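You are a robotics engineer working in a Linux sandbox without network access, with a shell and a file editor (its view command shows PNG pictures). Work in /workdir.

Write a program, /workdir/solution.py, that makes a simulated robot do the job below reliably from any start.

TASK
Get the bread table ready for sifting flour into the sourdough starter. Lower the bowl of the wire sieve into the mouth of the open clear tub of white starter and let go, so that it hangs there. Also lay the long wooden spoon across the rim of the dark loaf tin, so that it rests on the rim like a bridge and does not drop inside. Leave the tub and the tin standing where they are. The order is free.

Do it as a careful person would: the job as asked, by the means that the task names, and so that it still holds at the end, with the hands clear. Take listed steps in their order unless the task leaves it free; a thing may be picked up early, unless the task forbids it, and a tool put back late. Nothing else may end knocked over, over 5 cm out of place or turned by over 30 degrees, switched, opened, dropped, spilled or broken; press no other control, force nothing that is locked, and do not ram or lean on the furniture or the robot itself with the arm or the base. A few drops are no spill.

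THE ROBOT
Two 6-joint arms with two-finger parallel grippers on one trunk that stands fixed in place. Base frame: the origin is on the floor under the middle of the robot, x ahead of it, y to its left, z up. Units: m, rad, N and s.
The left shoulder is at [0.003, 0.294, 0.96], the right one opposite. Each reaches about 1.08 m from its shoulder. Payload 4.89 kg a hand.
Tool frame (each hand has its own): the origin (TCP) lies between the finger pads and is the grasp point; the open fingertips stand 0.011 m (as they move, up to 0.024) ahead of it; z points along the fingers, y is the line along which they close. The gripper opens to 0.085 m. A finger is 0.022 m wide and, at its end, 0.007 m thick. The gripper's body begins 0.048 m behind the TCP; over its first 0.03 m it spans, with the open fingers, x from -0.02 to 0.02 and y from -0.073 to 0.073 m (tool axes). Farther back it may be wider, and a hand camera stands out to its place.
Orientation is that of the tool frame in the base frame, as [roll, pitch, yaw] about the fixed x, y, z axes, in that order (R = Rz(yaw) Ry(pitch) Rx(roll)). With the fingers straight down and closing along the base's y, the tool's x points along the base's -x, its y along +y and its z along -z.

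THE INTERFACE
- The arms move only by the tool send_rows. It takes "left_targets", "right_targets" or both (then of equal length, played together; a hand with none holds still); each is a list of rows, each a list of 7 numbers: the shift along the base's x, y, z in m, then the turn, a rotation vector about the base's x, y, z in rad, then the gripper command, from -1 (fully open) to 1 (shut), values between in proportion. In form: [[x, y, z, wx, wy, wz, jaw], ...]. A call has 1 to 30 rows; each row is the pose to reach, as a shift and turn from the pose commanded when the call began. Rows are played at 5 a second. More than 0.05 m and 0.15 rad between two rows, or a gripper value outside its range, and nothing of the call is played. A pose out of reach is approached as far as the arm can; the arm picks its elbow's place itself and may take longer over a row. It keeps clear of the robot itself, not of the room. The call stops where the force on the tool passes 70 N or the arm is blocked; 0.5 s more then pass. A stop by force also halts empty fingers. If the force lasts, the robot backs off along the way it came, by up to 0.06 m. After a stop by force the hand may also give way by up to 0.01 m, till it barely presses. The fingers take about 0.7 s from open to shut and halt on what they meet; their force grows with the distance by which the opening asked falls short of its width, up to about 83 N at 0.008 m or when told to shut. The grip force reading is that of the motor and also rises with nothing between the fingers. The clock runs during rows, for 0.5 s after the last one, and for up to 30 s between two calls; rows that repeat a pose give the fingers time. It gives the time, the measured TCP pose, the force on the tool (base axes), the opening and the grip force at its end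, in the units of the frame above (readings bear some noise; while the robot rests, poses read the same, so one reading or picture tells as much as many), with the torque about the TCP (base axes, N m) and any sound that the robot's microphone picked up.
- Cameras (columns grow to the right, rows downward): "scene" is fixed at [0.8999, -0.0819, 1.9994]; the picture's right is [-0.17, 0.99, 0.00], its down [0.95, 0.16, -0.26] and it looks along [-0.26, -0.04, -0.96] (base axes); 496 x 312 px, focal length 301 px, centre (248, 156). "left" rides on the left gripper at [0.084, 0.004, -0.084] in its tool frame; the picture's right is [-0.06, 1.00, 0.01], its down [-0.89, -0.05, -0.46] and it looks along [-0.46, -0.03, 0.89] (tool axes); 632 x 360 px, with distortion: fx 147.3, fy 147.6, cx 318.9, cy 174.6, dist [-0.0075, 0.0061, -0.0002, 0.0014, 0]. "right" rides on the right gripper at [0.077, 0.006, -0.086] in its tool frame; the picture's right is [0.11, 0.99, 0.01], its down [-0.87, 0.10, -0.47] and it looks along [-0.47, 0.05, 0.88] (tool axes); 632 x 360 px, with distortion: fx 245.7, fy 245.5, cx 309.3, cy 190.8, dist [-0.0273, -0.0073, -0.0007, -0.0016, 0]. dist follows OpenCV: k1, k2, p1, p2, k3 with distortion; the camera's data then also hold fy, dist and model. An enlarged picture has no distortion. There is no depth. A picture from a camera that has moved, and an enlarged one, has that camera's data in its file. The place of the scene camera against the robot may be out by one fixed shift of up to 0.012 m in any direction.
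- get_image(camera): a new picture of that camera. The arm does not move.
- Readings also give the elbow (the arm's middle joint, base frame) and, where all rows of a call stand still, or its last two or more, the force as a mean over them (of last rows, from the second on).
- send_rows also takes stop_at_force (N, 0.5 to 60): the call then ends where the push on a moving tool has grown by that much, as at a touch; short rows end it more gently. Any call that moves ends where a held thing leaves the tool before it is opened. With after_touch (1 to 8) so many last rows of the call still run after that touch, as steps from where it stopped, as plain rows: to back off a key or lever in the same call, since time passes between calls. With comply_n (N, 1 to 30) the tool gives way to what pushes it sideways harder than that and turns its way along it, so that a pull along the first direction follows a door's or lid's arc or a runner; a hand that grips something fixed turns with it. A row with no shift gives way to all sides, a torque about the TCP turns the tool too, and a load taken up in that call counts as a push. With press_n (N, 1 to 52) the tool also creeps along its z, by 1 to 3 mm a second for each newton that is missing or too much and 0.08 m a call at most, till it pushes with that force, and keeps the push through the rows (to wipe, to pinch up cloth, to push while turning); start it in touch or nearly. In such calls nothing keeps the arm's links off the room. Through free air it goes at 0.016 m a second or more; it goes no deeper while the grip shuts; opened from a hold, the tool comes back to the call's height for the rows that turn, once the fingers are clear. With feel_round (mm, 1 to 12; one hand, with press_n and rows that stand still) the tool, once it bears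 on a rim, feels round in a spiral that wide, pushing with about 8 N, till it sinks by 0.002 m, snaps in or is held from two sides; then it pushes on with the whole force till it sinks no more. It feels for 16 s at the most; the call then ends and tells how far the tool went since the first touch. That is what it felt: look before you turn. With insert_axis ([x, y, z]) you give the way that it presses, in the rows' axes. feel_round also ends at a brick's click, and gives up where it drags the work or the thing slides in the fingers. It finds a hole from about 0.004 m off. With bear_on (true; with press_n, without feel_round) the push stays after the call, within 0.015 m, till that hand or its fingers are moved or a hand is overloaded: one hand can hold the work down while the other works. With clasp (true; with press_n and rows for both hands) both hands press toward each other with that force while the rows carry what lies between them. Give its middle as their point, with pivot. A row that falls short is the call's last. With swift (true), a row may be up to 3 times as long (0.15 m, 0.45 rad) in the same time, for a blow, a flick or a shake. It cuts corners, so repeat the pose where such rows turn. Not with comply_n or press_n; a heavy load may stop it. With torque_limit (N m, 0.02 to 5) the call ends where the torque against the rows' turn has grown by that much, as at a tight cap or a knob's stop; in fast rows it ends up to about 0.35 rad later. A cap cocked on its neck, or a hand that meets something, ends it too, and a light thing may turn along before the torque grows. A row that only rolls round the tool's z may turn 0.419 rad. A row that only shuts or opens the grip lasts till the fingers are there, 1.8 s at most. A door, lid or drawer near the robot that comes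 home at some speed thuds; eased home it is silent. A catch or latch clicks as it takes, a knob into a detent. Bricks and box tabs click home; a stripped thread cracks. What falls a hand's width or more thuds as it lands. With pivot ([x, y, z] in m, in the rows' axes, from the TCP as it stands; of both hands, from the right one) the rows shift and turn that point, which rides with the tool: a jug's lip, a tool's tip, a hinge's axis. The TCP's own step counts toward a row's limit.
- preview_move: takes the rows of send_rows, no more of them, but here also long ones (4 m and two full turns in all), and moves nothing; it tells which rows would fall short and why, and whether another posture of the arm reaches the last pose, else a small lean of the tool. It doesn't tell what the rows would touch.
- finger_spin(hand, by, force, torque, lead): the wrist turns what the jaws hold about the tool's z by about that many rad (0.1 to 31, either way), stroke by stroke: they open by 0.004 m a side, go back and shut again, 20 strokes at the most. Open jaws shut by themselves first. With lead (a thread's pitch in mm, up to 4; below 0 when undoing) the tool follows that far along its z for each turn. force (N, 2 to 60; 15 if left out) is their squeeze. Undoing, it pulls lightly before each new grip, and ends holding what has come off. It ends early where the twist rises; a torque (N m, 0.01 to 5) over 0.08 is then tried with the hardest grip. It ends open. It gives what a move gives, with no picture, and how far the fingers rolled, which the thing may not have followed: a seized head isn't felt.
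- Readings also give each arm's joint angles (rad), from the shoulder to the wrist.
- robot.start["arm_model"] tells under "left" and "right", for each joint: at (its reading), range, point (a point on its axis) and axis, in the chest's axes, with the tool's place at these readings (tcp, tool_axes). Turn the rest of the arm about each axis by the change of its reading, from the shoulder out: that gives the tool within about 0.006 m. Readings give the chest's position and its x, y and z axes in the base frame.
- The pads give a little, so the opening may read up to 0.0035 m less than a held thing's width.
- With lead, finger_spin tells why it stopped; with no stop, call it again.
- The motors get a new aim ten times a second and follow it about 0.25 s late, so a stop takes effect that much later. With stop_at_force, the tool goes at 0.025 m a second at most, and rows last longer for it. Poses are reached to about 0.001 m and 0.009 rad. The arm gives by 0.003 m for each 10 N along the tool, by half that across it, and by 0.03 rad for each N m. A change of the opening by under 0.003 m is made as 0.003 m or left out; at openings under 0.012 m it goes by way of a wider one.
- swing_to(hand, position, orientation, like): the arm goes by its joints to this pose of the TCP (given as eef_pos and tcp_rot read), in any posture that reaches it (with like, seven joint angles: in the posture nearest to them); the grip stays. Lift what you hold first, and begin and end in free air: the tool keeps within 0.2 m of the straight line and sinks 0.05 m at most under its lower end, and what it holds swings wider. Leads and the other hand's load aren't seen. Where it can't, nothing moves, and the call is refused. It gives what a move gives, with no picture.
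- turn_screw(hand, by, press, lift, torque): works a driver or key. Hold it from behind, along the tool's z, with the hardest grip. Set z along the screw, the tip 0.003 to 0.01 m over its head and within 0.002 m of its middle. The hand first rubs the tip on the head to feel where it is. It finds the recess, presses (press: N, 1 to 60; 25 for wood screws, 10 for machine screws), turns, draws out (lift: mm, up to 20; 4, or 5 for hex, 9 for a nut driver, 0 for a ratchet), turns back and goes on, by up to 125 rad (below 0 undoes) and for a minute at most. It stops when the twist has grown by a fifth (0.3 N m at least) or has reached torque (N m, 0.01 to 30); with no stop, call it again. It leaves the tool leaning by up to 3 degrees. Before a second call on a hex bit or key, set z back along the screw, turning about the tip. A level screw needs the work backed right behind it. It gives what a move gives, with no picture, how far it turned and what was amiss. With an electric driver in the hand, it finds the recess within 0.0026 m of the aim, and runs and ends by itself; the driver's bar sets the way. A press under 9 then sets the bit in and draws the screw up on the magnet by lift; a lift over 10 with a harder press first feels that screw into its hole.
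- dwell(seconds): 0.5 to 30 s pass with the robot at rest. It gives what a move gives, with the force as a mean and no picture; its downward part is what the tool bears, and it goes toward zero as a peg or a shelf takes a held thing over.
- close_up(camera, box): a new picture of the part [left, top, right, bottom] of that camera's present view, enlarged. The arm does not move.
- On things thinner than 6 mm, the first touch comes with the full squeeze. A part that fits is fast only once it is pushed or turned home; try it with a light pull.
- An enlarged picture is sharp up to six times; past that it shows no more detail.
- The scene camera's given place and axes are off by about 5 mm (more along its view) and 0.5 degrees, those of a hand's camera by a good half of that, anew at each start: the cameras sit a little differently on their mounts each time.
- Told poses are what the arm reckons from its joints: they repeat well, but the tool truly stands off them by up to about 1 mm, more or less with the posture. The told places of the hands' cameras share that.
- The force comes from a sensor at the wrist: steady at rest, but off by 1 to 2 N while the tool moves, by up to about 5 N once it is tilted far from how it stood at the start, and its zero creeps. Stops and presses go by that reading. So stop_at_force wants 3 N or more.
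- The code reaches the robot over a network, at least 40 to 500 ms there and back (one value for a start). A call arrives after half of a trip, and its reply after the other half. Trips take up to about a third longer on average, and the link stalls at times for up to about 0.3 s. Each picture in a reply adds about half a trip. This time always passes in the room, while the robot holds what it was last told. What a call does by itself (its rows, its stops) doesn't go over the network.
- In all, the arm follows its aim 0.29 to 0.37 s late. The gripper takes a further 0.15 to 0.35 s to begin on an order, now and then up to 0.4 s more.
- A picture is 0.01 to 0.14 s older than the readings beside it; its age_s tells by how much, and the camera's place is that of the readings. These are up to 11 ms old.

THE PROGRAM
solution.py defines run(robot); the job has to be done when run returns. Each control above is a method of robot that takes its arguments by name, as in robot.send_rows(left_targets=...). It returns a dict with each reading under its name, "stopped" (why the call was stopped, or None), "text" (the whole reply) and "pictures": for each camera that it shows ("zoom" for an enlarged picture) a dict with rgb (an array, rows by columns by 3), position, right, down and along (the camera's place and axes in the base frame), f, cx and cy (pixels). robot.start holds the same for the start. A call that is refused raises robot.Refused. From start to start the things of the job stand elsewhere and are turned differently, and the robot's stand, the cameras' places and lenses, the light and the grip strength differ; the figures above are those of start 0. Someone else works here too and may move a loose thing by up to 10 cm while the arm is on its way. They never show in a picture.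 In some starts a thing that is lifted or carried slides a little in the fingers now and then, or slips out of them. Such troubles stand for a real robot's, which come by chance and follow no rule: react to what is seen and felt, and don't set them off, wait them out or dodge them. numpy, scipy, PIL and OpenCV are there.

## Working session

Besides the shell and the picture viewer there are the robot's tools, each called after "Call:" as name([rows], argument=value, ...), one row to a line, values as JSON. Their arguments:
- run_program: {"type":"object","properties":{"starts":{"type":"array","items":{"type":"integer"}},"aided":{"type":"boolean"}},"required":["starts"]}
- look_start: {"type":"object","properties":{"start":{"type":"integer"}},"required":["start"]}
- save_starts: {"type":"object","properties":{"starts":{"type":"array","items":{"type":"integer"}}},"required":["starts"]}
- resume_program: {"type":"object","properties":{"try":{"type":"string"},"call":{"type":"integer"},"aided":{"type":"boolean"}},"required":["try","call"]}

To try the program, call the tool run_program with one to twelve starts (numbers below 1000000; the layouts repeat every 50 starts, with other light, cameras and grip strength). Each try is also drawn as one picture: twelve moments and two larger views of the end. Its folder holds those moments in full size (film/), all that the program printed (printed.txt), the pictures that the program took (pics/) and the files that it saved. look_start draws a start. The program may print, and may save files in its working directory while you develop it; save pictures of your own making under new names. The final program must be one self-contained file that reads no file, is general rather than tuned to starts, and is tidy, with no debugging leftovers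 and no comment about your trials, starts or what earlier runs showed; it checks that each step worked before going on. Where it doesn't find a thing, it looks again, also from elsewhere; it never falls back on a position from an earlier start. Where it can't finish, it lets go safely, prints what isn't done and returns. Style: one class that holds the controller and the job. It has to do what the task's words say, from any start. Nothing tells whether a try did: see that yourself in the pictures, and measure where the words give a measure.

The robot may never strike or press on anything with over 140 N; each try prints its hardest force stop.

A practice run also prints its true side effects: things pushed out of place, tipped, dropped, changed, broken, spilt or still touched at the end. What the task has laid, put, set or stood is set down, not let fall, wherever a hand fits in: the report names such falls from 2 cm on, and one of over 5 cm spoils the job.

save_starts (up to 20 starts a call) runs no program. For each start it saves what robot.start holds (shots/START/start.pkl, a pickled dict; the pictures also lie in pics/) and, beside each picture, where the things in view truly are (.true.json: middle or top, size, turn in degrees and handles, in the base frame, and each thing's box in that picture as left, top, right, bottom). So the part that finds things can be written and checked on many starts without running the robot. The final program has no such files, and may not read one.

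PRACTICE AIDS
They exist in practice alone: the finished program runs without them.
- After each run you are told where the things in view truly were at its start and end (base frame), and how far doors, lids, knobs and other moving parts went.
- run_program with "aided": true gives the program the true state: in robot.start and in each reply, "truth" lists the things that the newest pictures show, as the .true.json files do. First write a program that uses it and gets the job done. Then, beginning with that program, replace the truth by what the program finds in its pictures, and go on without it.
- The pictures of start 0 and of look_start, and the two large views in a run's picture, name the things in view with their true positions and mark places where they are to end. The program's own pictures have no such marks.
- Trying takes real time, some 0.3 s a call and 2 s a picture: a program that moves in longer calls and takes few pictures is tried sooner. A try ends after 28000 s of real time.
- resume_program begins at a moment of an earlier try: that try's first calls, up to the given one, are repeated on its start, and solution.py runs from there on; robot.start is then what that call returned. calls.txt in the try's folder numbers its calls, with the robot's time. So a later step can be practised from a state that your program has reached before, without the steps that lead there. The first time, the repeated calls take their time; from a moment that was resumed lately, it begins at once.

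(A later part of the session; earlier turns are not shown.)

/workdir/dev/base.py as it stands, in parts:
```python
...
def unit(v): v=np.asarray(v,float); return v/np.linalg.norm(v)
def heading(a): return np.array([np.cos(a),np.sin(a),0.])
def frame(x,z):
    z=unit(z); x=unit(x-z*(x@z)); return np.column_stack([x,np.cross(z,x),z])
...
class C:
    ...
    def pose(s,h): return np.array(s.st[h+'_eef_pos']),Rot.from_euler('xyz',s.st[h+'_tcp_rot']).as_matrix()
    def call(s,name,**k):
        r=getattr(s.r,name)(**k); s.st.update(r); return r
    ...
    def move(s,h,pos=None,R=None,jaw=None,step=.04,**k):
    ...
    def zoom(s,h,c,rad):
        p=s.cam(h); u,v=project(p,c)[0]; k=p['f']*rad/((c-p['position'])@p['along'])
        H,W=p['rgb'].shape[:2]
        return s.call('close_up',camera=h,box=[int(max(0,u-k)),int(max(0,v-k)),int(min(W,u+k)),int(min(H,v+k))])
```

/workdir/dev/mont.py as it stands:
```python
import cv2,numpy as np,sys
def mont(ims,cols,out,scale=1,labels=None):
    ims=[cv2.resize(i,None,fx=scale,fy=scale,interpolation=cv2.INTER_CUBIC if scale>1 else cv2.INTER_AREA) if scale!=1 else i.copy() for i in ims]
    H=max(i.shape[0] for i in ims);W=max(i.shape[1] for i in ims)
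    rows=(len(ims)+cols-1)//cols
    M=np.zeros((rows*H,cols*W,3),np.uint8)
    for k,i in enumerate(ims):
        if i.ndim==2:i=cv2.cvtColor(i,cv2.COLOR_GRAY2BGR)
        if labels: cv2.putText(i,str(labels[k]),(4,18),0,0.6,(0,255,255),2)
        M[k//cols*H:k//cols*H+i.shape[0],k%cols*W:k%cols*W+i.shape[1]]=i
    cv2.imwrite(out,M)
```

View /workdir/dev/m1.png

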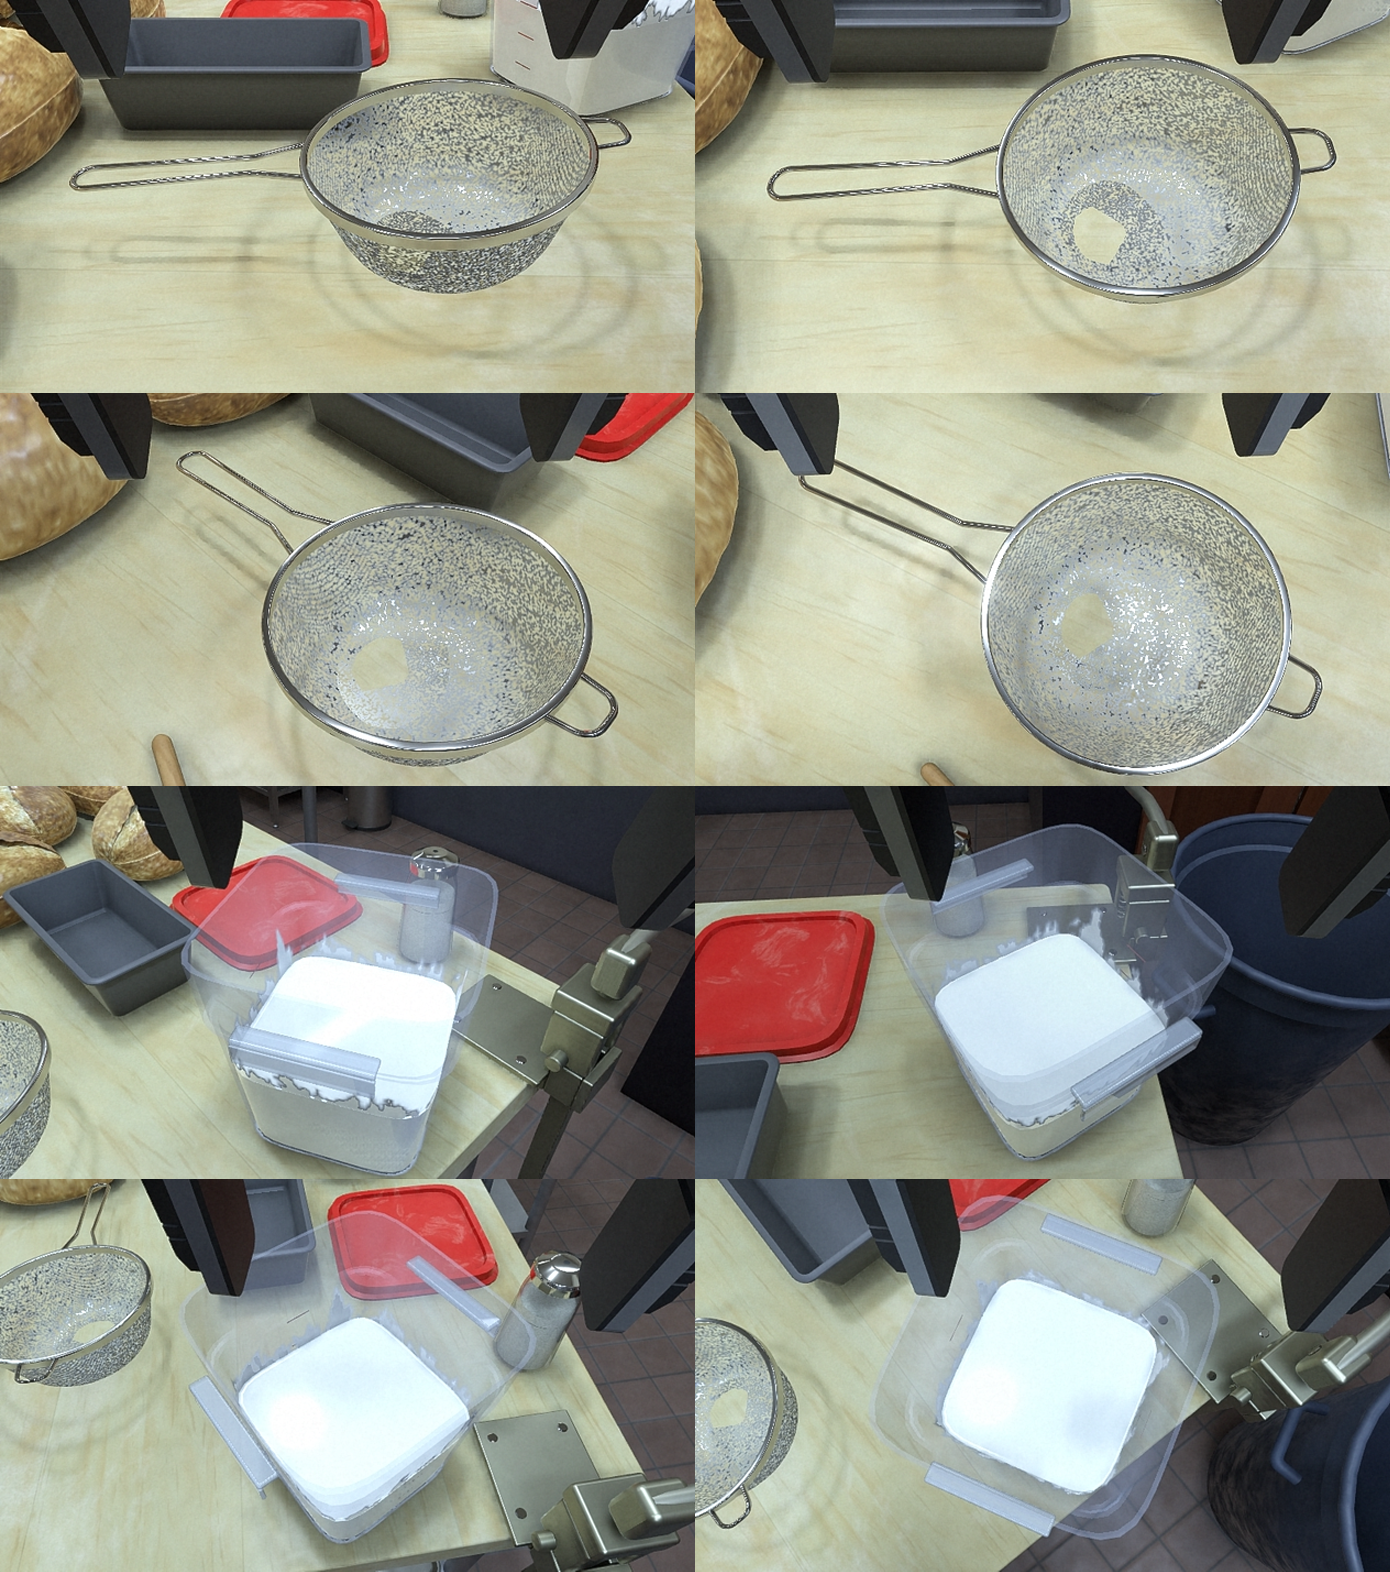

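```bash
cd /workdir; cat > dev/io_.py <<'E'
import json,glob,cv2,numpy as np
def load(f):
    p=json.load(open(f[:-4]+'.json'))
    for k in ('position','right','down','along','dist'):
        if k in p: p[k]=np.array(p[k])
    p['rgb']=cv2.imread(f)[...,::-1].copy(); return p
E
cat > dev/tri.py <<'E'
import sys; sys.path.insert(0,'dev')
from io_ import *; from base import *
V=[load(f) for f in sorted(glob.glob('runs/005_start0/pics/*zoom*.png'))]
def ray(k,u,v):
    u=631-(u-(k%2)*695)/1.1; v=359-(v-(k//2)*393)/1.1*(396/393)
    p=V[k]; return p['position'],unit(p['along']+p['right']*(u-p['cx'])/p['f']+p['down']*(v-p['cy'])/p['f'])
def tri(obs):
    A=0;b=0
    for o in obs:
        c,d=ray(*o); M=np.eye(3)-np.outer(d,d); A=A+M; b=b+M@c
    return np.linalg.solve(A,b)
print(V[0]['rgb'].shape,{k:v for k,v in V[0].items() if k!='rgb'})
R=Rot.from_euler('z',45,degrees=True).as_matrix(); o=np.array([.663,.066,.889])
for n,obs in dict(tip=[(0,73,180),(1,770,186),(2,183,457)],hook=[(0,629,131),(1,1333,149),(2,607,720),(3,1317,697)],
  kinkA=[(0,252,157),(1,951,161),(2,294,513),(3,960,523)],kinkB=[(0,246,175),(1,946,185),(2,271,527),(3,950,549)],
  rootA=[(1,1000,147),(2,333,521),(3,1013,530)],rootB=[(1,1001,195),(2,292,551),(3,989,583)]).items():
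    print(n,(R.T@(tri(obs)-o)).round(4))
E
python3 dev/tri.py
```

```text
(357, 632, 3) {'position': array([0.4196, 0.309 , 1.1782]), 'right': array([ 0.7065,  0.7077, -0.0021]), 'down': array([ 0.409 , -0.4057,  0.8174]), 'along': array([ 0.5776, -0.5783, -0.5762]), 'f': 578.7, 'cx': 317.9, 'cy': 179.0, 'age_s': 0.026}
tip [0.1746 0.0019 0.0618]
hook [-0.173  -0.0005  0.0971]
kinkA [ 0.0592 -0.0111  0.0709]
kinkB [0.0601 0.0074 0.0691]
rootA [ 0.0267 -0.0183  0.0789]
rootB [0.0248 0.019  0.0788]
```

```bash
cd /workdir; cat > dev/aided.py <<'E'
def fk(m,q):
    R=np.eye(3);t=np.zeros(3);ax=[];pt=[]
    for a,p,d in zip(np.array(m['axis']),np.array(m['point']),q-np.array(m['at'])):
        ax.append(R@a);pt.append(R@p+t); r=cv2.Rodrigues(a*d)[0]; t=t+R@(p-r@p); R=R@r
    tcp=R@np.array(m['tcp'])+t; ax=np.array(ax)
    return tcp,R@np.array(m['tool_axes']).T,np.vstack([np.cross(ax,tcp-np.array(pt)).T,ax.T])
def ik(m,q,pos,R):
    q=np.array(q,float); lo,hi=np.array(m['range']).T
    for i in range(40):
        t,R0,J=fk(m,q); e=np.r_[pos-[0,0,.96]-t,cv2.Rodrigues(R@R0.T)[0].ravel()]
        if np.abs(e).max()<1e-3: return q if q[3]>.35 and abs(q[6])<2.9 else None
        d=J.T@np.linalg.solve(J@J.T+1e-4*np.eye(6),e); q=np.clip(q+d*min(1,.4/np.abs(d).max()),lo,hi)
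def run(robot):
    c=C(robot); M=robot.start['arm_model']
    def truth(tag,*names):
        T={t['name']:t for t in c.call('get_image',camera='scene')['truth']}
        for n in names: print(tag,T.get(n))
        return T
    T={t['name']:t for t in robot.start['truth']}
    c.move('left',[.3,.35,1.3])
    h='right'; q0=robot.start['right_joint angles']
    def sv(T):
        t=T['sieve']; s=t['size'][1]/.175; a=np.radians(t['yaw']); d=heading(a); tl=.1
        x=d*np.cos(tl)-Z*np.sin(tl); S=frame(x,Z-x*x[2])
        o=np.array(t['centre'])-.065*s*d; o[2]=t['foot_top_z'][0]+.085*s
        return o,S,s
    o,S,s=sv(T); b=T['starter tub']; best=None
    for flip in (1,-1):
      for tilt in (0,.3,-.3):
        G=frame(np.array([flip,0,0.]),-Z)@Rot.from_euler('y',tilt).as_matrix(); g=np.array([.147*s,0,-.004])
        q=ik(M[h],q0,o+S@g+.1*Z,S@G)
        if q is None: continue
        for k in range(4):
            P=frame(heading(np.radians(b['yaw']+90*k)),Z); m=np.r_[b['centre'][:2],b['foot_top_z'][1]]
            q2=ik(M[h],q,m+P@g+.11*Z,P@G)
            if q2 is None: continue
            cost=abs(q2[6]-q[6])+abs(tilt)*3+(flip>0)-min(q[3],q2[3],1.2)
            if best is None or cost<best[0]: best=cost,G,g,k,flip,tilt
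    _,G,g,k,flip,tilt=best; print('plan',k,flip,tilt)
    c.move(h,o+S@g+.22*Z,S@G); T.update(truth('above','sieve','starter tub')); o,S,s=sv(T)
    c.move(h,o+S@g+.05*Z,S@G,jaw=-.3); T.update(truth('hover','sieve')); o,S,s=sv(T)
    c.move(h,o+S@g+.05*Z,S@G); c.move(h,o+S@g,S@G,stop_at_force=6); c.move(h,jaw=1); c.call('get_image',camera=h)
    b=T['starter tub']; P=frame(heading(np.radians(b['yaw']+90*k)),Z); m=np.r_[b['centre'][:2],b['foot_top_z'][1]]
    p=o+S@g; p[2]=m[2]+.11; r=c.move(h,p,step=.03); truth('lifted','sieve'); c.call('get_image',camera=h)
    if r[h+'_width']>.01:
        r=c.move(h,m+P@g+.11*Z,P@G,step=.03); T.update(truth('over','sieve','starter tub'))
    if r[h+'_width']>.01:
        b=T['starter tub']; m=np.r_[b['centre'][:2],b['foot_top_z'][1]]
        c.move(h,m+P@g+.11*Z,P@G); c.move(h,m+P@g-.02*Z,P@G,stop_at_force=4); truth('set','sieve'); c.call('get_image',camera=h)
    c.move(h,jaw=-.3); c.move(h,c.pose(h)[0]+.08*Z); c.move(h,[.35,-.4,1.3],frame(heading(np.pi),-Z)); T.update(truth('end','sieve','starter tub','wooden spoon'))
    c.zoom('scene',m,.2)
    h='left'; q0=robot.start['left_joint angles']
    def sp(T):
        t=T['wooden spoon']; return np.r_[t['centre'][:2],t['foot_top_z'][0]],frame(heading(np.radians(t['yaw'])),Z)
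    o,S=sp(T); b=T['loaf tin']; best=None
    for flip in (1,-1):
      for tilt in (0,.3,-.3,.5,-.5):
        G=frame(np.array([flip,0,0.]),-Z)@Rot.from_euler('y',tilt).as_matrix(); g=np.array([.01,0,.0265+.004*abs(tilt)/.3])
        q=ik(M[h],q0,o+S@g+.1*Z,S@G)
        if q is None: continue
        for k in (1,3):
            P=frame(heading(np.radians(b['yaw']+90*k)),Z); m=np.r_[b['centre'][:2],b['foot_top_z'][1]]
            q2=ik(M[h],q,m+P@g+.04*Z,P@G)
            if q2 is None: continue
            cost=abs(q2[6]-q[6])+abs(tilt)*8-min(q[3],q2[3],1.2)
            if best is None or cost<best[0]: best=cost,G,g,k,flip,tilt
    if best is None: print('no plan'); return
    _,G,g,k,flip,tilt=best; print('plan',k,flip,tilt)
    c.move(h,o+S@g+.2*Z,S@G); T.update(truth('above','wooden spoon')); o,S=sp(T)
    c.move(h,o+S@g+.04*Z,S@G,jaw=0); T.update(truth('hover','wooden spoon')); o,S=sp(T)
    c.move(h,o+S@g+.04*Z,S@G); c.move(h,o+S@g,S@G,stop_at_force=6); c.move(h,jaw=1); c.call('get_image',camera=h)
    b=T['loaf tin']; P=frame(heading(np.radians(b['yaw']+90*k)),Z); m=np.r_[b['centre'][:2],b['foot_top_z'][1]]
    r=c.move(h,o+S@g+.11*Z,step=.03); truth('lifted','wooden spoon')
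    if r[h+'_width']>.004:
        r=c.move(h,m+P@g+.04*Z,P@G,step=.03); T.update(truth('over','wooden spoon','loaf tin')); c.call('get_image',camera=h)
    if r[h+'_width']>.004:
        b=T['loaf tin']; m=np.r_[b['centre'][:2],b['foot_top_z'][1]]
        c.move(h,m+P@g+.04*Z,P@G); c.move(h,m+P@g-.02*Z,P@G,stop_at_force=4); truth('set','wooden spoon')
    c.move(h,jaw=0); c.move(h,c.pose(h)[0]+.05*Z); c.move(h,[.35,.35,1.3],frame(heading(np.pi),-Z)); truth('end','wooden spoon','loaf tin')
    c.call('dwell',seconds=3); truth('end','wooden spoon')
E
cat dev/base.py dev/aided.py > solution.py
```

```text
(no output)
```

Call:
run_program(starts=[1], aided=true)

```text
start 1: the program ran to its end; ended at 71 s after 45 calls; force stops 0; side effects: none; picture: runs/006_start1/film.png
truly, at the start (base frame, m): sieve middle [0.525, -0.066, 0.961], turned -141.0 degrees; starter tub middle [0.623, -0.342, 1.015], turned 130.0 degrees; wooden spoon middle [0.426, 0.073, 0.92], turned -141.0 degrees; loaf tin middle [0.781, -0.077, 0.95], turned -141.0 degrees
truly, at the end (base frame, m): sieve middle [0.569, -0.388, 1.094], turned -140.0 degrees; starter tub middle [0.623, -0.342, 1.015], turned 130.0 degrees; wooden spoon middle [0.78, -0.079, 0.996], turned -50.0 degrees; loaf tin middle [0.781, -0.077, 0.95], turned -141.0 degrees
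truly, parts that move: can opener crank turns from 0 (shut) to 360 (open) degrees: 0 at the start, 0 to 0 on the way, 0 at the end; can opener post slides from 0 (shut) to 213 (open) mm: -0 at the start, -0 to -0 on the way, -0 at the end
 [-0.14, -0.04, 0.01] w 0.0419 0.0 t 46.8
move left [0.418 0.067 0.943] err [-0.0001 -0.0001  0.    ] 0.004 None F [-0.4, 0.3, -0.7] T [-0.12, 0.0, -0.02] w 0.0125 93.8 t 48.6
move left [0.418 0.067 1.052] err [-0.0006 -0.     -0.0001] 0.0 None F [-1.2, -0.2, -2.3] T [-0.06, -0.07, 0.0] w 0.0125 93.7 t 50.6
lifted {'name': 'wooden spoon', 'centre': [0.425, 0.073, 1.03], 'size': [0.328, 0.053, 0.017], 'yaw': -141.0, 'tilt': 0, 'foot_top_z': [1.021, 1.039], 'handles': [[0.476, 0.114, 1.028]]}
move left [ 0.787 -0.085  1.06 ] err [ 0.0001 -0.0003  0.0001] 0.0016 None F [-1.4, 0.3, -0.9] T [-0.04, -0.19, 0.05] w 0.0125 93.1 t 54.6
over {'name': 'wooden spoon', 'centre': [0.781, -0.078, 1.037], 'size': [0.328, 0.053, 0.017], 'yaw': -50.0, 'tilt': 0, 'foot_top_z': [1.027, 1.046], 'handles': [[0.739, -0.027, 1.035]]}
over {'name': 'loaf tin', 'centre': [0.781, -0.077, 0.95], 'size': [0.275, 0.143, 0.077], 'yaw': -141.0, 'tilt': 0, 'foot_top_z': [0.912, 0.989]}
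move left [ 0.787 -0.085  1.06 ] err [ 0.0001 -0.0003 -0.0003] 0.0025 None F [-0.9, 0.2, -0.9] T [-0.04, -0.13, 0.01] w 0.0125 93.9 t 56.2
move left [ 0.787 -0.085  1.   ] err [-0.0006 -0.0002  0.0195] 0.0073 stopped in row 2 (left hand): the force on the tool changed by as much as was asked; the commanded pose now lies on the row's line, as far along as the tool got F [-0.6, 0.9, 0.9] T [-0.16, -0.17, 0.02] w 0.0125 93.9 t 59.0
set {'name': 'wooden spoon', 'centre': [0.781, -0.078, 0.996], 'size': [0.328, 0.053, 0.017], 'yaw': -50.0, 'tilt': 0, 'foot_top_z': [0.987, 1.006], 'handles': [[0.739, -0.027, 0.995]]}
move left [ 0.787 -0.085  1.019] err [ 0.0002 -0.0001  0.    ] 0.0 None F [-0.1, 0.7, -0.1] T [-0.07, -0.02, 0.01] w 0.0429 0.1 t 61.0
move left [ 0.787 -0.085  1.069] err [0.0008 0.0006 0.    ] 0.0 None F [-0.4, -0.1, -0.9] T [0.01, -0.09, 0.02] w 0.0429 0.1 t 62.4
move left [0.35 0.35 1.3 ] err [-0.0005 -0.0003 -0.0001] 0.0079 None F [-0.5, -0.8, -1.1] T [0.12, -0.08, 0.0] w 0.0429 0.1 t 66.8
end {'name': 'wooden spoon', 'centre': [0.78, -0.079, 0.996], 'size': [0.328, 0.053, 0.017], 'yaw': -50.0, 'tilt': 10, 'foot_top_z': [0.982, 1.01], 'handles': [[0.738, -0.028, 0.995]]}
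end {'name': 'loaf tin', 'centre': [0.781, -0.077, 0.95], 'size': [0.275, 0.143, 0.077], 'yaw': -141.0, 'tilt': 0, 'foot_top_z': [0.912, 0.989]}
end {'name': 'wooden spoon', 'centre': [0.78, -0.079, 0.996], 'size': [0.328, 0.053, 0.017], 'yaw': -50.0, 'tilt': 10, 'foot_top_z': [0.982, 1.01], 'handles': [[0.738, -0.028, 0.995]]}
```

```bash
cd /workdir; head -24 runs/006_start1/printed.txt | sed "s/'size': [^]]*], //; s/the force on the tool changed.*got/TOUCH/" | cut -c1-200
```

```text
move left [0.3  0.35 1.3 ] err [-0.0007 -0.0002 -0.0006] 0.0046 None F [0.2, -0.5, -0.5] T [0.09, 0.03, 0.0] w 0.0851 0.0 t 2.4
plan 1 -1 0
move right [ 0.46  -0.119  1.201] err [ 0.0004  0.     -0.0002] 0.0024 None F [0.0, 0.8, 0.2] T [-0.1, 0.02, -0.01] w 0.0851 0.0 t 7.2
above {'name': 'sieve', 'centre': [0.525, -0.066, 0.961], 'yaw': -141.0, 'tilt': 0, 'foot_top_z': [0.912, 1.011], 'handles': [[0.435, -0.138, 0.976]]}
above {'name': 'starter tub', 'centre': [0.623, -0.342, 1.015], 'yaw': 130.0, 'tilt': 0, 'foot_top_z': [0.912, 1.119]}
move right [ 0.46  -0.119  1.031] err [-0.0004 -0.0001  0.    ] 0.0024 None F [0.4, 0.4, 0.2] T [-0.06, 0.07, -0.01] w 0.0551 0.1 t 9.4
hover {'name': 'sieve', 'centre': [0.525, -0.066, 0.961], 'yaw': -141.0, 'tilt': 0, 'foot_top_z': [0.912, 1.011], 'handles': [[0.435, -0.138, 0.976]]}
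move right [ 0.46  -0.119  1.031] err [-0.0004  0.      0.0001] 0.002 None F [0.9, 0.7, 0.1] T [-0.1, 0.13, 0.0] w 0.0551 0.0 t 10.7
move right [ 0.46  -0.119  0.981] err [0.0004 0.     0.    ] 0.002 None F [0.2, 0.7, 0.4] T [-0.1, 0.04, 0.01] w 0.0551 0.1 t 13.7
move right [ 0.46  -0.119  0.981] err [ 0.     -0.0002  0.    ] 0.0104 None F [0.1, 0.5, 0.5] T [-0.07, 0.02, 0.0] w 0.0271 93.5 t 15.6
move right [ 0.46  -0.119  1.229] err [ 0.     -0.0002  0.    ] 0.0045 None F [0.5, 0.1, -1.0] T [-0.04, 0.13, 0.0] w 0.0271 93.5 t 18.7
lifted {'name': 'sieve', 'centre': [0.524, -0.066, 1.209], 'yaw': -141.0, 'tilt': 0, 'foot_top_z': [1.159, 1.259], 'handles': [[0.435, -0.139, 1.224]]}
move right [ 0.507 -0.44   1.225] err [-0.0001  0.0001 -0.0005] 0.0113 None F [-0.1, 0.5, -0.9] T [-0.12, 0.07, -0.01] w 0.0271 93.6 t 22.3
over {'name': 'sieve', 'centre': [0.569, -0.387, 1.197], 'yaw': -140.0, 'tilt': 5, 'foot_top_z': [1.131, 1.263], 'handles': [[0.481, -0.46, 1.223]]}
over {'name': 'starter tub', 'centre': [0.623, -0.342, 1.015], 'yaw': 130.0, 'tilt': 0, 'foot_top_z': [0.912, 1.119]}
move right [ 0.507 -0.44   1.225] err [-0.      0.0003  0.    ] 0.0035 None F [-0.7, 0.8, -1.3] T [-0.15, 0.0, 0.0] w 0.0271 93.5 t 23.7
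move right [ 0.507 -0.44   1.095] err [ 0.0006 -0.0001  0.0279] 0.0035 stopped in row 4 (right hand): TOUCH F [0.2, 0.2, -0.3] T [-0.07, 0.11, -0.02] w 0.0271 93.5 t 29.0
set {'name': 'sieve', 'centre': [0.569, -0.387, 1.094], 'yaw': -140.0, 'tilt': 6, 'foot_top_z': [1.027, 1.162], 'handles': [[0.482, -0.46, 1.121]]}
move right [ 0.507 -0.44   1.123] err [-0.0003  0.0005 -0.0002] 0.0022 None F [0.1, 0.4, 0.5] T [-0.03, 0.01, -0.01] w 0.0554 0.2 t 31.3
move right [ 0.507 -0.439  1.203] err [ 0.      0.0002 -0.0003] 0.0022 None F [-0.2, 0.0, -0.1] T [0.01, -0.04, -0.04] w 0.0554 0.1 t 32.7
move right [ 0.35 -0.4   1.3 ] err [-0.0005 -0.0004  0.0002] 0.0101 None F [-0.2, -0.2, -0.4] T [0.06, -0.02, 0.0] w 0.0554 0.0 t 37.4
end {'name': 'sieve', 'centre': [0.569, -0.388, 1.094], 'yaw': -140.0, 'tilt': 7, 'foot_top_z': [1.022, 1.165], 'handles': [[0.482, -0.46, 1.122]]}
end {'name': 'starter tub', 'centre': [0.623, -0.342, 1.015], 'yaw': 130.0, 'tilt': 0, 'foot_top_z': [0.912, 1.119]}
end {'name': 'wooden spoon', 'centre': [0.426, 0.073, 0.92], 'yaw': -141.0, 'tilt': 0, 'foot_top_z': [0.912, 0.929], 'handles': [[0.477, 0.114, 0.919]]}
```

View /workdir/runs/006_start1/film.png

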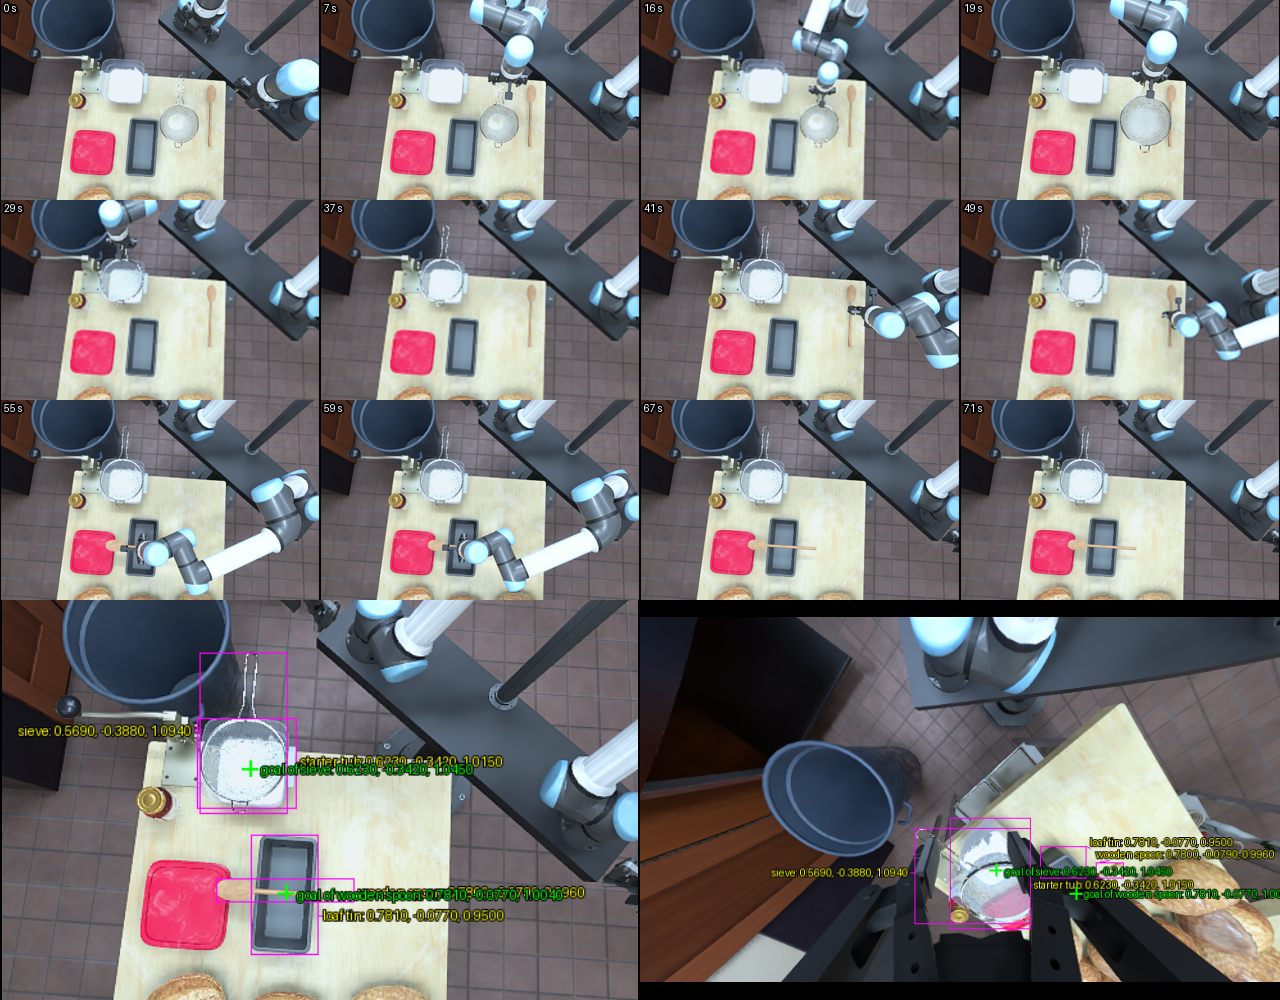

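```bash
cd /workdir; cat > dev/log.py <<'E'
import builtins
def print(*a):
    with open('log.txt','a') as f: builtins.print(*a,file=f)
E
cat dev/log.py dev/base.py dev/aided.py > solution.py
```

```text
(no output)
```

Call:
run_program(starts=[0,2,3,4,5,6,7,8,9,10,11,12], aided=true)

```text
start 0: the program ran to its end; ended at 71 s after 45 calls; force stops 0; side effects: none; picture: runs/007_start0/film.png
truly, at the start (base frame, m): sieve middle [0.663, 0.066, 0.937], turned 45.0 degrees; starter tub middle [0.68, -0.305, 0.989], turned -17.0 degrees; wooden spoon middle [0.44, 0.116, 0.896], turned -154.0 degrees; loaf tin middle [0.882, -0.012, 0.923], turned 45.0 degrees
truly, at the end (base frame, m): sieve middle [0.747, -0.324, 1.065], turned -17.0 degrees; starter tub middle [0.68, -0.305, 0.989], turned -17.0 degrees; wooden spoon middle [0.883, -0.011, 0.965], turned 135.0 degrees; loaf tin middle [0.882, -0.012, 0.923], turned 45.0 degrees
truly, parts that move: can opener crank turns from 0 (shut) to 360 (open) degrees: 0 at the start, 0 to 0 on the way, 0 at the end; can opener post slides from 0 (shut) to 207 (open) mm: -0 at the start, -0 to -0 on the way, -0 at the end

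start 2: the program ran to its end; ended at 76 s after 45 calls; force stops 0; side effects: none; picture: runs/007_start2/film.png
truly, at the start (base frame, m): sieve middle [0.591, 0.005, 0.951], turned -135.0 degrees; starter tub middle [0.705, -0.293, 1.004], turned 54.0 degrees; wooden spoon middle [0.495, 0.218, 0.912], turned 50.0 degrees; loaf tin middle [0.841, 0.018, 0.942], turned -135.0 degrees
truly, at the end (base frame, m): sieve middle [0.666, -0.348, 1.081], turned -126.0 degrees; starter tub middle [0.705, -0.293, 1.004], turned 54.0 degrees; wooden spoon middle [0.841, 0.017, 0.988], turned -44.0 degrees; loaf tin middle [0.841, 0.018, 0.942], turned -135.0 degrees
truly, parts that move: can opener crank turns from 0 (shut) to 360 (open) degrees: 0 at the start, 0 to 0 on the way, 0 at the end; can opener post slides from 0 (shut) to 208 (open) mm: -0 at the start, -0 to -0 on the way, -0 at the end

start 3: the program ran to its end; ended at 67 s after 45 calls; force stops 0; side effects: none; picture: runs/007_start3/film.png
truly, at the start (base frame, m): sieve middle [0.52, -0.086, 0.948], turned -141.0 degrees; starter tub middle [0.616, -0.361, 1.002], turned 130.0 degrees; wooden spoon middle [0.465, 0.038, 0.907], turned 38.0 degrees; loaf tin middle [0.775, -0.099, 0.934], turned -141.0 degrees
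truly, at the end (base frame, m): sieve middle [0.564, -0.406, 1.08], turned -140.0 degrees; starter tub middle [0.616, -0.361, 1.002], turned 130.0 degrees; wooden spoon middle [0.774, -0.099, 0.975], turned 128.0 degrees; loaf tin middle [0.775, -0.099, 0.934], turned -141.0 degrees
truly, parts that move: can opener crank turns from 0 (shut) to 360 (open) degrees: 0 at the start, 0 to 0 on the way, 0 at the end; can opener post slides from 0 (shut) to 211 (open) mm: -0 at the start, -0 to -0 on the way, -0 at the end

start 4: the program ran to its end; ended at 79 s after 45 calls; force stops 0; side effects: none; picture: runs/007_start4/film.png
truly, at the start (base frame, m): sieve middle [0.591, -0.05, 0.868], turned -135.0 degrees; starter tub middle [0.693, -0.282, 0.917], turned 172.0 degrees; wooden spoon middle [0.447, 0.058, 0.831], turned -123.0 degrees; loaf tin middle [0.823, -0.038, 0.856], turned -135.0 degrees
truly, at the end (base frame, m): sieve middle [0.685, -0.345, 0.988], turned -98.0 degrees; starter tub middle [0.693, -0.282, 0.917], turned 172.0 degrees; wooden spoon middle [0.823, -0.039, 0.894], turned -45.0 degrees; loaf tin middle [0.823, -0.038, 0.856], turned -135.0 degrees
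truly, parts that move: can opener post slides from 0 (shut) to 192 (open) mm: -0 at the start, -0 to -0 on the way, -0 at the end; can opener crank turns from 0 (shut) to 360 (open) degrees: 0 at the start, 0 to 0 on the way, 0 at the end

start 5: the program ran to its end; ended at 78 s after 45 calls; force stops 0; side effects: none; picture: runs/007_start5/film.png
truly, at the start (base frame, m): sieve middle [0.497, 0.028, 0.946], turned -134.0 degrees; starter tub middle [0.618, -0.198, 1.0], turned -123.0 degrees; wooden spoon middle [0.517, 0.269, 0.905], turned 47.0 degrees; loaf tin middle [0.749, 0.048, 0.933], turned -134.0 degrees
truly, at the end (base frame, m): sieve middle [0.581, -0.256, 1.077], turned -123.0 degrees; starter tub middle [0.618, -0.198, 1.0], turned -123.0 degrees; wooden spoon middle [0.744, 0.051, 0.975], turned -44.0 degrees; loaf tin middle [0.749, 0.048, 0.933], turned -134.0 degrees
truly, parts that move: can opener crank turns from 0 (shut) to 360 (open) degrees: 0 at the start, 0 to 0 on the way, 0 at the end; can opener post slides from 0 (shut) to 210 (open) mm: -0 at the start, -0 to -0 on the way, -0 at the end

start 6: the program ran to its end; ended at 55 s after 39 calls; force stops 0; side effects: none; picture: runs/007_start6/film.png
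truly, at the start (base frame, m): sieve middle [0.637, 0.002, 0.854], turned 176.0 degrees; starter tub middle [0.5, -0.209, 0.902], turned -168.0 degrees; wooden spoon middle [0.744, 0.204, 0.818], turned 177.0 degrees; loaf tin middle [0.796, -0.161, 0.843], turned 176.0 degrees; can opener crank middle [0.373, -0.476, 0.939], turned to 0.0 degrees (shut 0.0, open 360.0)
truly, at the end (base frame, m): sieve middle [0.486, -0.148, 0.972], turned 102.0 degrees; starter tub middle [0.5, -0.209, 0.902], turned -168.0 degrees; wooden spoon middle [0.652, 0.203, 0.818], turned 179.0 degrees; loaf tin middle [0.796, -0.161, 0.843], turned 176.0 degrees; can opener crank middle [0.373, -0.476, 0.939], turned to 0.0 degrees (shut 0.0, open 360.0)
truly, parts that move: can opener crank turns from 0 (shut) to 360 (open) degrees: 0 at the start, 0 to 0 on the way, 0 at the end; can opener post slides from 0 (shut) to 189 (open) mm: -0 at the start, -0 to -0 on the way, -0 at the end

start 7: the program ran to its end; ended at 74 s after 45 calls; force stops 0; side effects: none; picture: runs/007_start7/film.png
truly, at the start (base frame, m): sieve middle [0.48, -0.069, 0.948], turned -141.0 degrees; starter tub middle [0.578, -0.343, 1.002], turned 130.0 degrees; wooden spoon middle [0.402, 0.064, 0.907], turned 43.0 degrees; loaf tin middle [0.82, -0.046, 0.935], turned 41.0 degrees; lid middle [0.692, 0.2, 0.999], turned 20.0 degrees
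truly, at the end (base frame, m): sieve middle [0.525, -0.389, 1.08], turned -140.0 degrees; starter tub middle [0.578, -0.343, 1.002], turned 130.0 degrees; wooden spoon middle [0.82, -0.046, 0.979], turned 130.0 degrees; loaf tin middle [0.82, -0.046, 0.935], turned 41.0 degrees
truly, parts that move: can opener crank turns from 0 (shut) to 360 (open) degrees: 0 at the start, 0 to 0 on the way, 0 at the end; can opener post slides from 0 (shut) to 211 (open) mm: -0 at the start, -0 to -0 on the way, -0 at the end

start 8: the program ran to its end; ended at 66 s after 45 calls; force stops 0; side effects: none; picture: runs/007_start8/film.png
truly, at the start (base frame, m): sieve middle [0.552, -0.01, 0.968], turned -134.0 degrees; starter tub middle [0.615, -0.239, 1.022], turned -132.0 degrees; wooden spoon middle [0.485, 0.214, 0.927], turned 24.0 degrees; loaf tin middle [0.808, 0.007, 0.954], turned -134.0 degrees
truly, at the end (base frame, m): sieve middle [0.568, -0.293, 1.101], turned -132.0 degrees; starter tub middle [0.615, -0.239, 1.022], turned -132.0 degrees; wooden spoon middle [0.808, 0.006, 0.996], turned -44.0 degrees; loaf tin middle [0.808, 0.007, 0.954], turned -134.0 degrees
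truly, parts that move: can opener crank turns from 0 (shut) to 360 (open) degrees: 0 at the start, 0 to 0 on the way, 0 at the end; can opener post slides from 0 (shut) to 213 (open) mm: -0 at the start, -0 to -0 on the way, -0 at the end

start 9: the program ran to its end; ended at 64 s after 45 calls; force stops 0; side effects: none; picture: runs/007_start9/film.png
truly, at the start (base frame, m): sieve middle [0.491, 0.088, 0.947], turned -129.0 degrees; starter tub middle [0.628, -0.129, 1.0], turned 120.0 degrees; wooden spoon middle [0.377, 0.189, 0.907], turned -131.0 degrees; loaf tin middle [0.74, 0.13, 0.935], turned -129.0 degrees
truly, at the end (base frame, m): sieve middle [0.568, -0.165, 1.077], turned -150.0 degrees; starter tub middle [0.628, -0.129, 1.0], turned 120.0 degrees; wooden spoon middle [0.739, 0.13, 0.979], turned -39.0 degrees; loaf tin middle [0.74, 0.13, 0.935], turned -129.0 degrees
truly, parts that move: can opener post slides from 0 (shut) to 209 (open) mm: -0 at the start, -0 to -0 on the way, -0 at the end

start 10: the program ran to its end; ended at 63 s after 45 calls; force stops 0; side effects: none; picture: runs/007_start10/film.png
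truly, at the start (base frame, m): sieve middle [0.537, 0.069, 0.923], turned -131.0 degrees; starter tub middle [0.708, -0.214, 0.975], turned 164.0 degrees; wooden spoon middle [0.418, 0.182, 0.884], turned -132.0 degrees; loaf tin middle [0.782, 0.099, 0.911], turned -131.0 degrees
truly, at the end (base frame, m): sieve middle [0.69, -0.28, 1.051], turned -106.0 degrees; starter tub middle [0.708, -0.214, 0.975], turned 164.0 degrees; wooden spoon middle [0.783, 0.101, 0.953], turned 139.0 degrees; loaf tin middle [0.783, 0.099, 0.911], turned -131.0 degrees
truly, parts that move: can opener crank turns from 0 (shut) to 360 (open) degrees: 0 at the start, 0 to 0 on the way, 0 at the end; can opener post slides from 0 (shut) to 205 (open) mm: -0 at the start, -0 to -0 on the way, -0 at the end

start 11: the program ran to its end; ended at 71 s after 45 calls; force stops 0; side effects: none; picture: runs/007_start11/film.png
truly, at the start (base frame, m): sieve middle [0.586, -0.007, 0.963], turned -139.0 degrees; starter tub middle [0.658, -0.242, 1.017], turned 136.0 degrees; wooden spoon middle [0.462, 0.131, 0.922], turned 23.0 degrees; loaf tin middle [0.861, -0.044, 0.949], turned 46.0 degrees
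truly, at the end (base frame, m): sieve middle [0.609, -0.294, 1.096], turned -134.0 degrees; starter tub middle [0.658, -0.242, 1.017], turned 136.0 degrees; wooden spoon middle [0.861, -0.045, 0.99], turned 135.0 degrees; loaf tin middle [0.861, -0.044, 0.949], turned 46.0 degrees
truly, parts that move: can opener crank turns from 0 (shut) to 360 (open) degrees: 0 at the start, 0 to 0 on the way, 0 at the end; can opener post slides from 0 (shut) to 213 (open) mm: -0 at the start, -0 to -0 on the way, -0 at the end

start 12: the program ran to its end; ended at 83 s after 45 calls; force stops 0; side effects: none; picture: runs/007_start12/film.png
truly, at the start (base frame, m): sieve middle [0.591, 0.006, 0.85], turned -133.0 degrees; starter tub middle [0.677, -0.238, 0.898], turned 135.0 degrees; wooden spoon middle [0.481, 0.144, 0.813], turned 55.0 degrees; loaf tin middle [0.818, 0.026, 0.84], turned -133.0 degrees
truly, at the end (base frame, m): sieve middle [0.634, -0.284, 0.967], turned -135.0 degrees; starter tub middle [0.677, -0.238, 0.898], turned 135.0 degrees; wooden spoon middle [0.819, 0.028, 0.882], turned 137.0 degrees; loaf tin middle [0.818, 0.026, 0.84], turned -133.0 degrees
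truly, parts that move: can opener post slides from 0 (shut) to 189 (open) mm: -0 at the start, -0 to -0 on the way, -0 at the end; can opener crank turns from 0 (shut) to 360 (open) degrees: 0 at the start, 0 to 0 on the way, 0 at the end
```

```bash
cd /workdir; ls runs/007_start6; F='s/.size.: [^]]*], //; s/the force on the tool changed.*got/TOUCH/; s/, .handles.*//; s/T \[[^]]*\]//'; tail -n +25 runs/007_start6/log.txt | sed "$F" | cut -c1-230|head -11; for i in 0 2 3 4 5 6 7 8 9 10 11 12; do echo $i $(grep plan runs/007_start$i/log.txt) $(grep -E "^(lifted|over|set|end).*(sieve|spoon)" runs/007_start$i/log.txt | sed "s/.*'tilt': \([0-9]*\).*/\1/") $(grep -o " w 0.0[0-2][0-9]*" runs/007_start$i/log.txt | uniq); done;  tail -n +31 runs/007_start5/log.txt | sed "$F" | cut -c1-230|head -8
```

```text
calls.txt
film
film.png
log.txt
pics
printed.txt
solution.py
plan 3 1 -0.5
move left [0.734 0.205 1.043] err [-0.0004  0.0002  0.0008] 0.0041 None F [-1.5, 0.4, -2.4]  w 0.0851 0.1 t 37.0
above {'name': 'wooden spoon', 'centre': [0.744, 0.204, 0.818], 'yaw': 177.0, 'tilt': 0, 'foot_top_z': [0.81, 0.825]
move left [0.734 0.205 0.883] err [-0.0002  0.0003 -0.0011] 0.0067 None F [-1.6, 0.3, -1.8]  w 0.0429 0.1 t 38.7
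hover {'name': 'wooden spoon', 'centre': [0.685, 0.202, 0.818], 'yaw': 177.0, 'tilt': 0, 'foot_top_z': [0.81, 0.825]
move left [0.675 0.203 0.883] err [ 0.0008 -0.0004  0.0001] 0.0045 None F [-1.1, 0.8, -1.9]  w 0.0429 0.0 t 40.7
move left [0.675 0.203 0.843] err [-0.     -0.0003  0.0003] 0.0058 None F [-1.4, 0.1, -1.4]  w 0.0429 0.1 t 43.0
move left [0.675 0.202 0.844] err [ 0.0003 -0.0004  0.0039] 0.0036 None F [-1.6, -0.4, 6.2]  w 0.0 28.4 t 44.6
move left [0.675 0.203 0.953] err [-0.0008  0.0001 -0.0429] 0.0054 stopped in row 3 (left hand): the held thing left the tool; the commanded pose is now the measured one F [-1.1, -0.3, -1.9]  w 0.0 27.9 t 45.7
lifted {'name': 'wooden spoon', 'centre': [0.652, 0.203, 0.818], 'yaw': 179.0, 'tilt': 0, 'foot_top_z': [0.81, 0.825]
move left [0.674 0.203 0.91 ] err [ 0.0002  0.0001 -0.0001] 0.0 None F [-1.3, -0.1, -2.0]  w 0.0422 0.0 t 47.2
0 plan 0 -1 -0.3 plan 1 1 -0.3 0 5 5 7 0 1 1 1 10 10 w 0.0264 w 0.0112
2 plan 2 -1 0 plan 1 -1 -0.3 0 6 6 7 0 2 3 3 3 3 w 0.0268 w 0.0124
3 plan 1 -1 0 plan 3 1 -0.3 0 5 5 7 0 1 1 2 2 2 w 0.0273 w 0.0109
4 plan 1 -1 0 plan 1 1 0.3 0 6 6 7 0 0 1 0 1 1 w 0.0244 w 0.0104
5 plan 0 -1 0 plan 1 -1 0 0 5 5 7 0 0 0 1 0 0 w 0.0268 w 0.0112
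6 plan 3 -1 0 plan 3 1 -0.5 0 5 5 7 0 0 0 0 w 0.024
7 plan 1 -1 0 plan 1 1 -0.3 0 5 4 7 0 1 1 1 3 3 w 0.0273 w 0.0269 w 0.0115
8 plan 0 -1 0 plan 1 -1 -0.3 0 6 6 7 0 0 0 1 9 9 w 0.0276 w 0.0273 w 0.0112
9 plan 1 -1 0 plan 1 -1 0 0 5 5 7 0 0 0 2 2 2 w 0.0268 w 0.012 w 0.0116
10 plan 1 -1 0 plan 3 1 0 0 6 5 7 0 0 1 1 9 9 w 0.0265 w 0.0115 w 0.0113
11 plan 1 -1 0 plan 1 -1 0.3 0 5 6 6 0 0 15 2 2 2 w 0.0273 w 0.0113 w 0.0109
12 plan 1 -1 0 plan 3 1 0 0 6 5 7 0 0 0 1 9 9 w 0.0241 w 0.0112
move left [0.462 0.209 0.924] err [ 0.0004 -0.0003 -0.0007] 0.0045 None F [-0.2, -0.3, -0.1]  w 0.0428 0.2 t 51.4
move left [0.462 0.209 0.924] err [-0.0001  0.      0.0001] 0.0065 None F [-0.1, 0.3, 0.0]  w 0.0112 60.9 t 53.2
move left [0.462 0.209 1.034] err [0.0002 0.0001 0.0001] 0.002 None F [-0.3, 0.1, -0.4]  w 0.0112 60.5 t 55.6
lifted {'name': 'wooden spoon', 'centre': [0.45, 0.195, 1.016], 'yaw': 47.0, 'tilt': 0, 'foot_top_z': [1.008, 1.024]
move left [0.756 0.041 1.034] err [ 0.     -0.0002  0.0002] 0.0066 None F [0.3, 0.0, -0.3]  w 0.0112 60.7 t 59.8
over {'name': 'wooden spoon', 'centre': [0.743, 0.051, 1.016], 'yaw': -44.0, 'tilt': 0, 'foot_top_z': [1.007, 1.024]
over {'name': 'loaf tin', 'centre': [0.749, 0.048, 0.933], 'yaw': -134.0, 'tilt': 0, 'foot_top_z': [0.898, 0.968]}
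move left [0.756 0.041 1.034] err [-0.0002  0.      0.0003] 0.0062 None F [0.3, 0.3, -0.3]  w 0.0112 60.7 t 62.0
```

View /workdir/runs/007_start6/film.png

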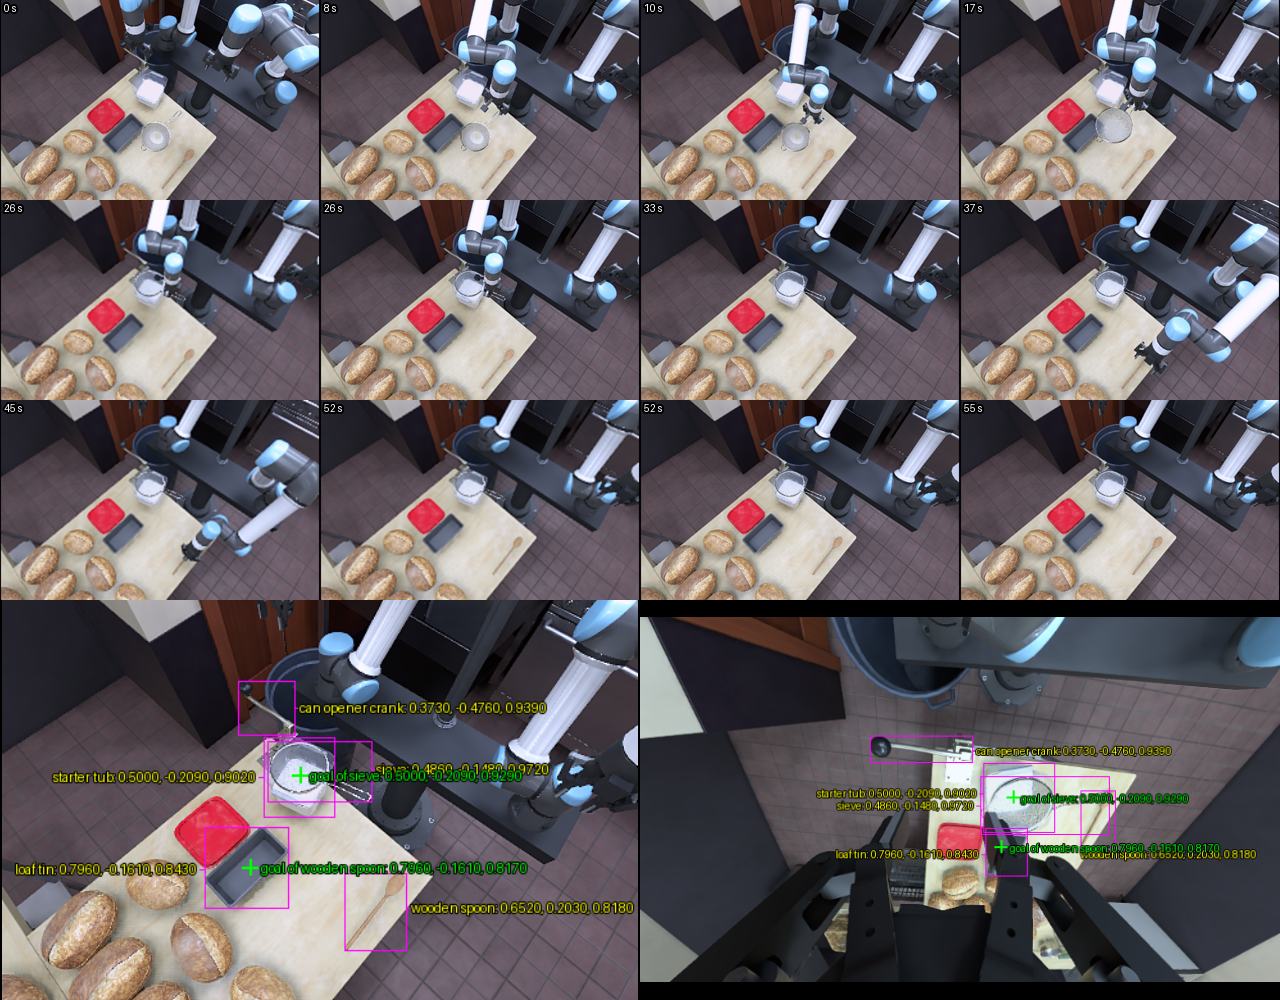

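```bash
cd /workdir; ls runs/007_start3/pics | grep -v scene | grep png | tr '\n' ' '; python3 -c "
import sys,glob; sys.path.insert(0,'dev')
from mont import *
ims=[]
for s in (3,11,5):
    R=sorted(glob.glob(f'runs/007_start{s}/pics/*right.png')); L=sorted(glob.glob(f'runs/007_start{s}/pics/*left.png')); Zm=glob.glob(f'runs/007_start{s}/pics/*zoom.png')
    ims+=[cv2.imread(f) for f in (R[2],R[3],Zm[0],L[1],L[2],R[0])]
mont(ims,3,'dev/m1.png',scale=.75)"
```

```text
000_left.png 000_right.png 011_right.png 014_right.png 021_right.png 027_zoom.png 036_left.png 041_left.png 
```

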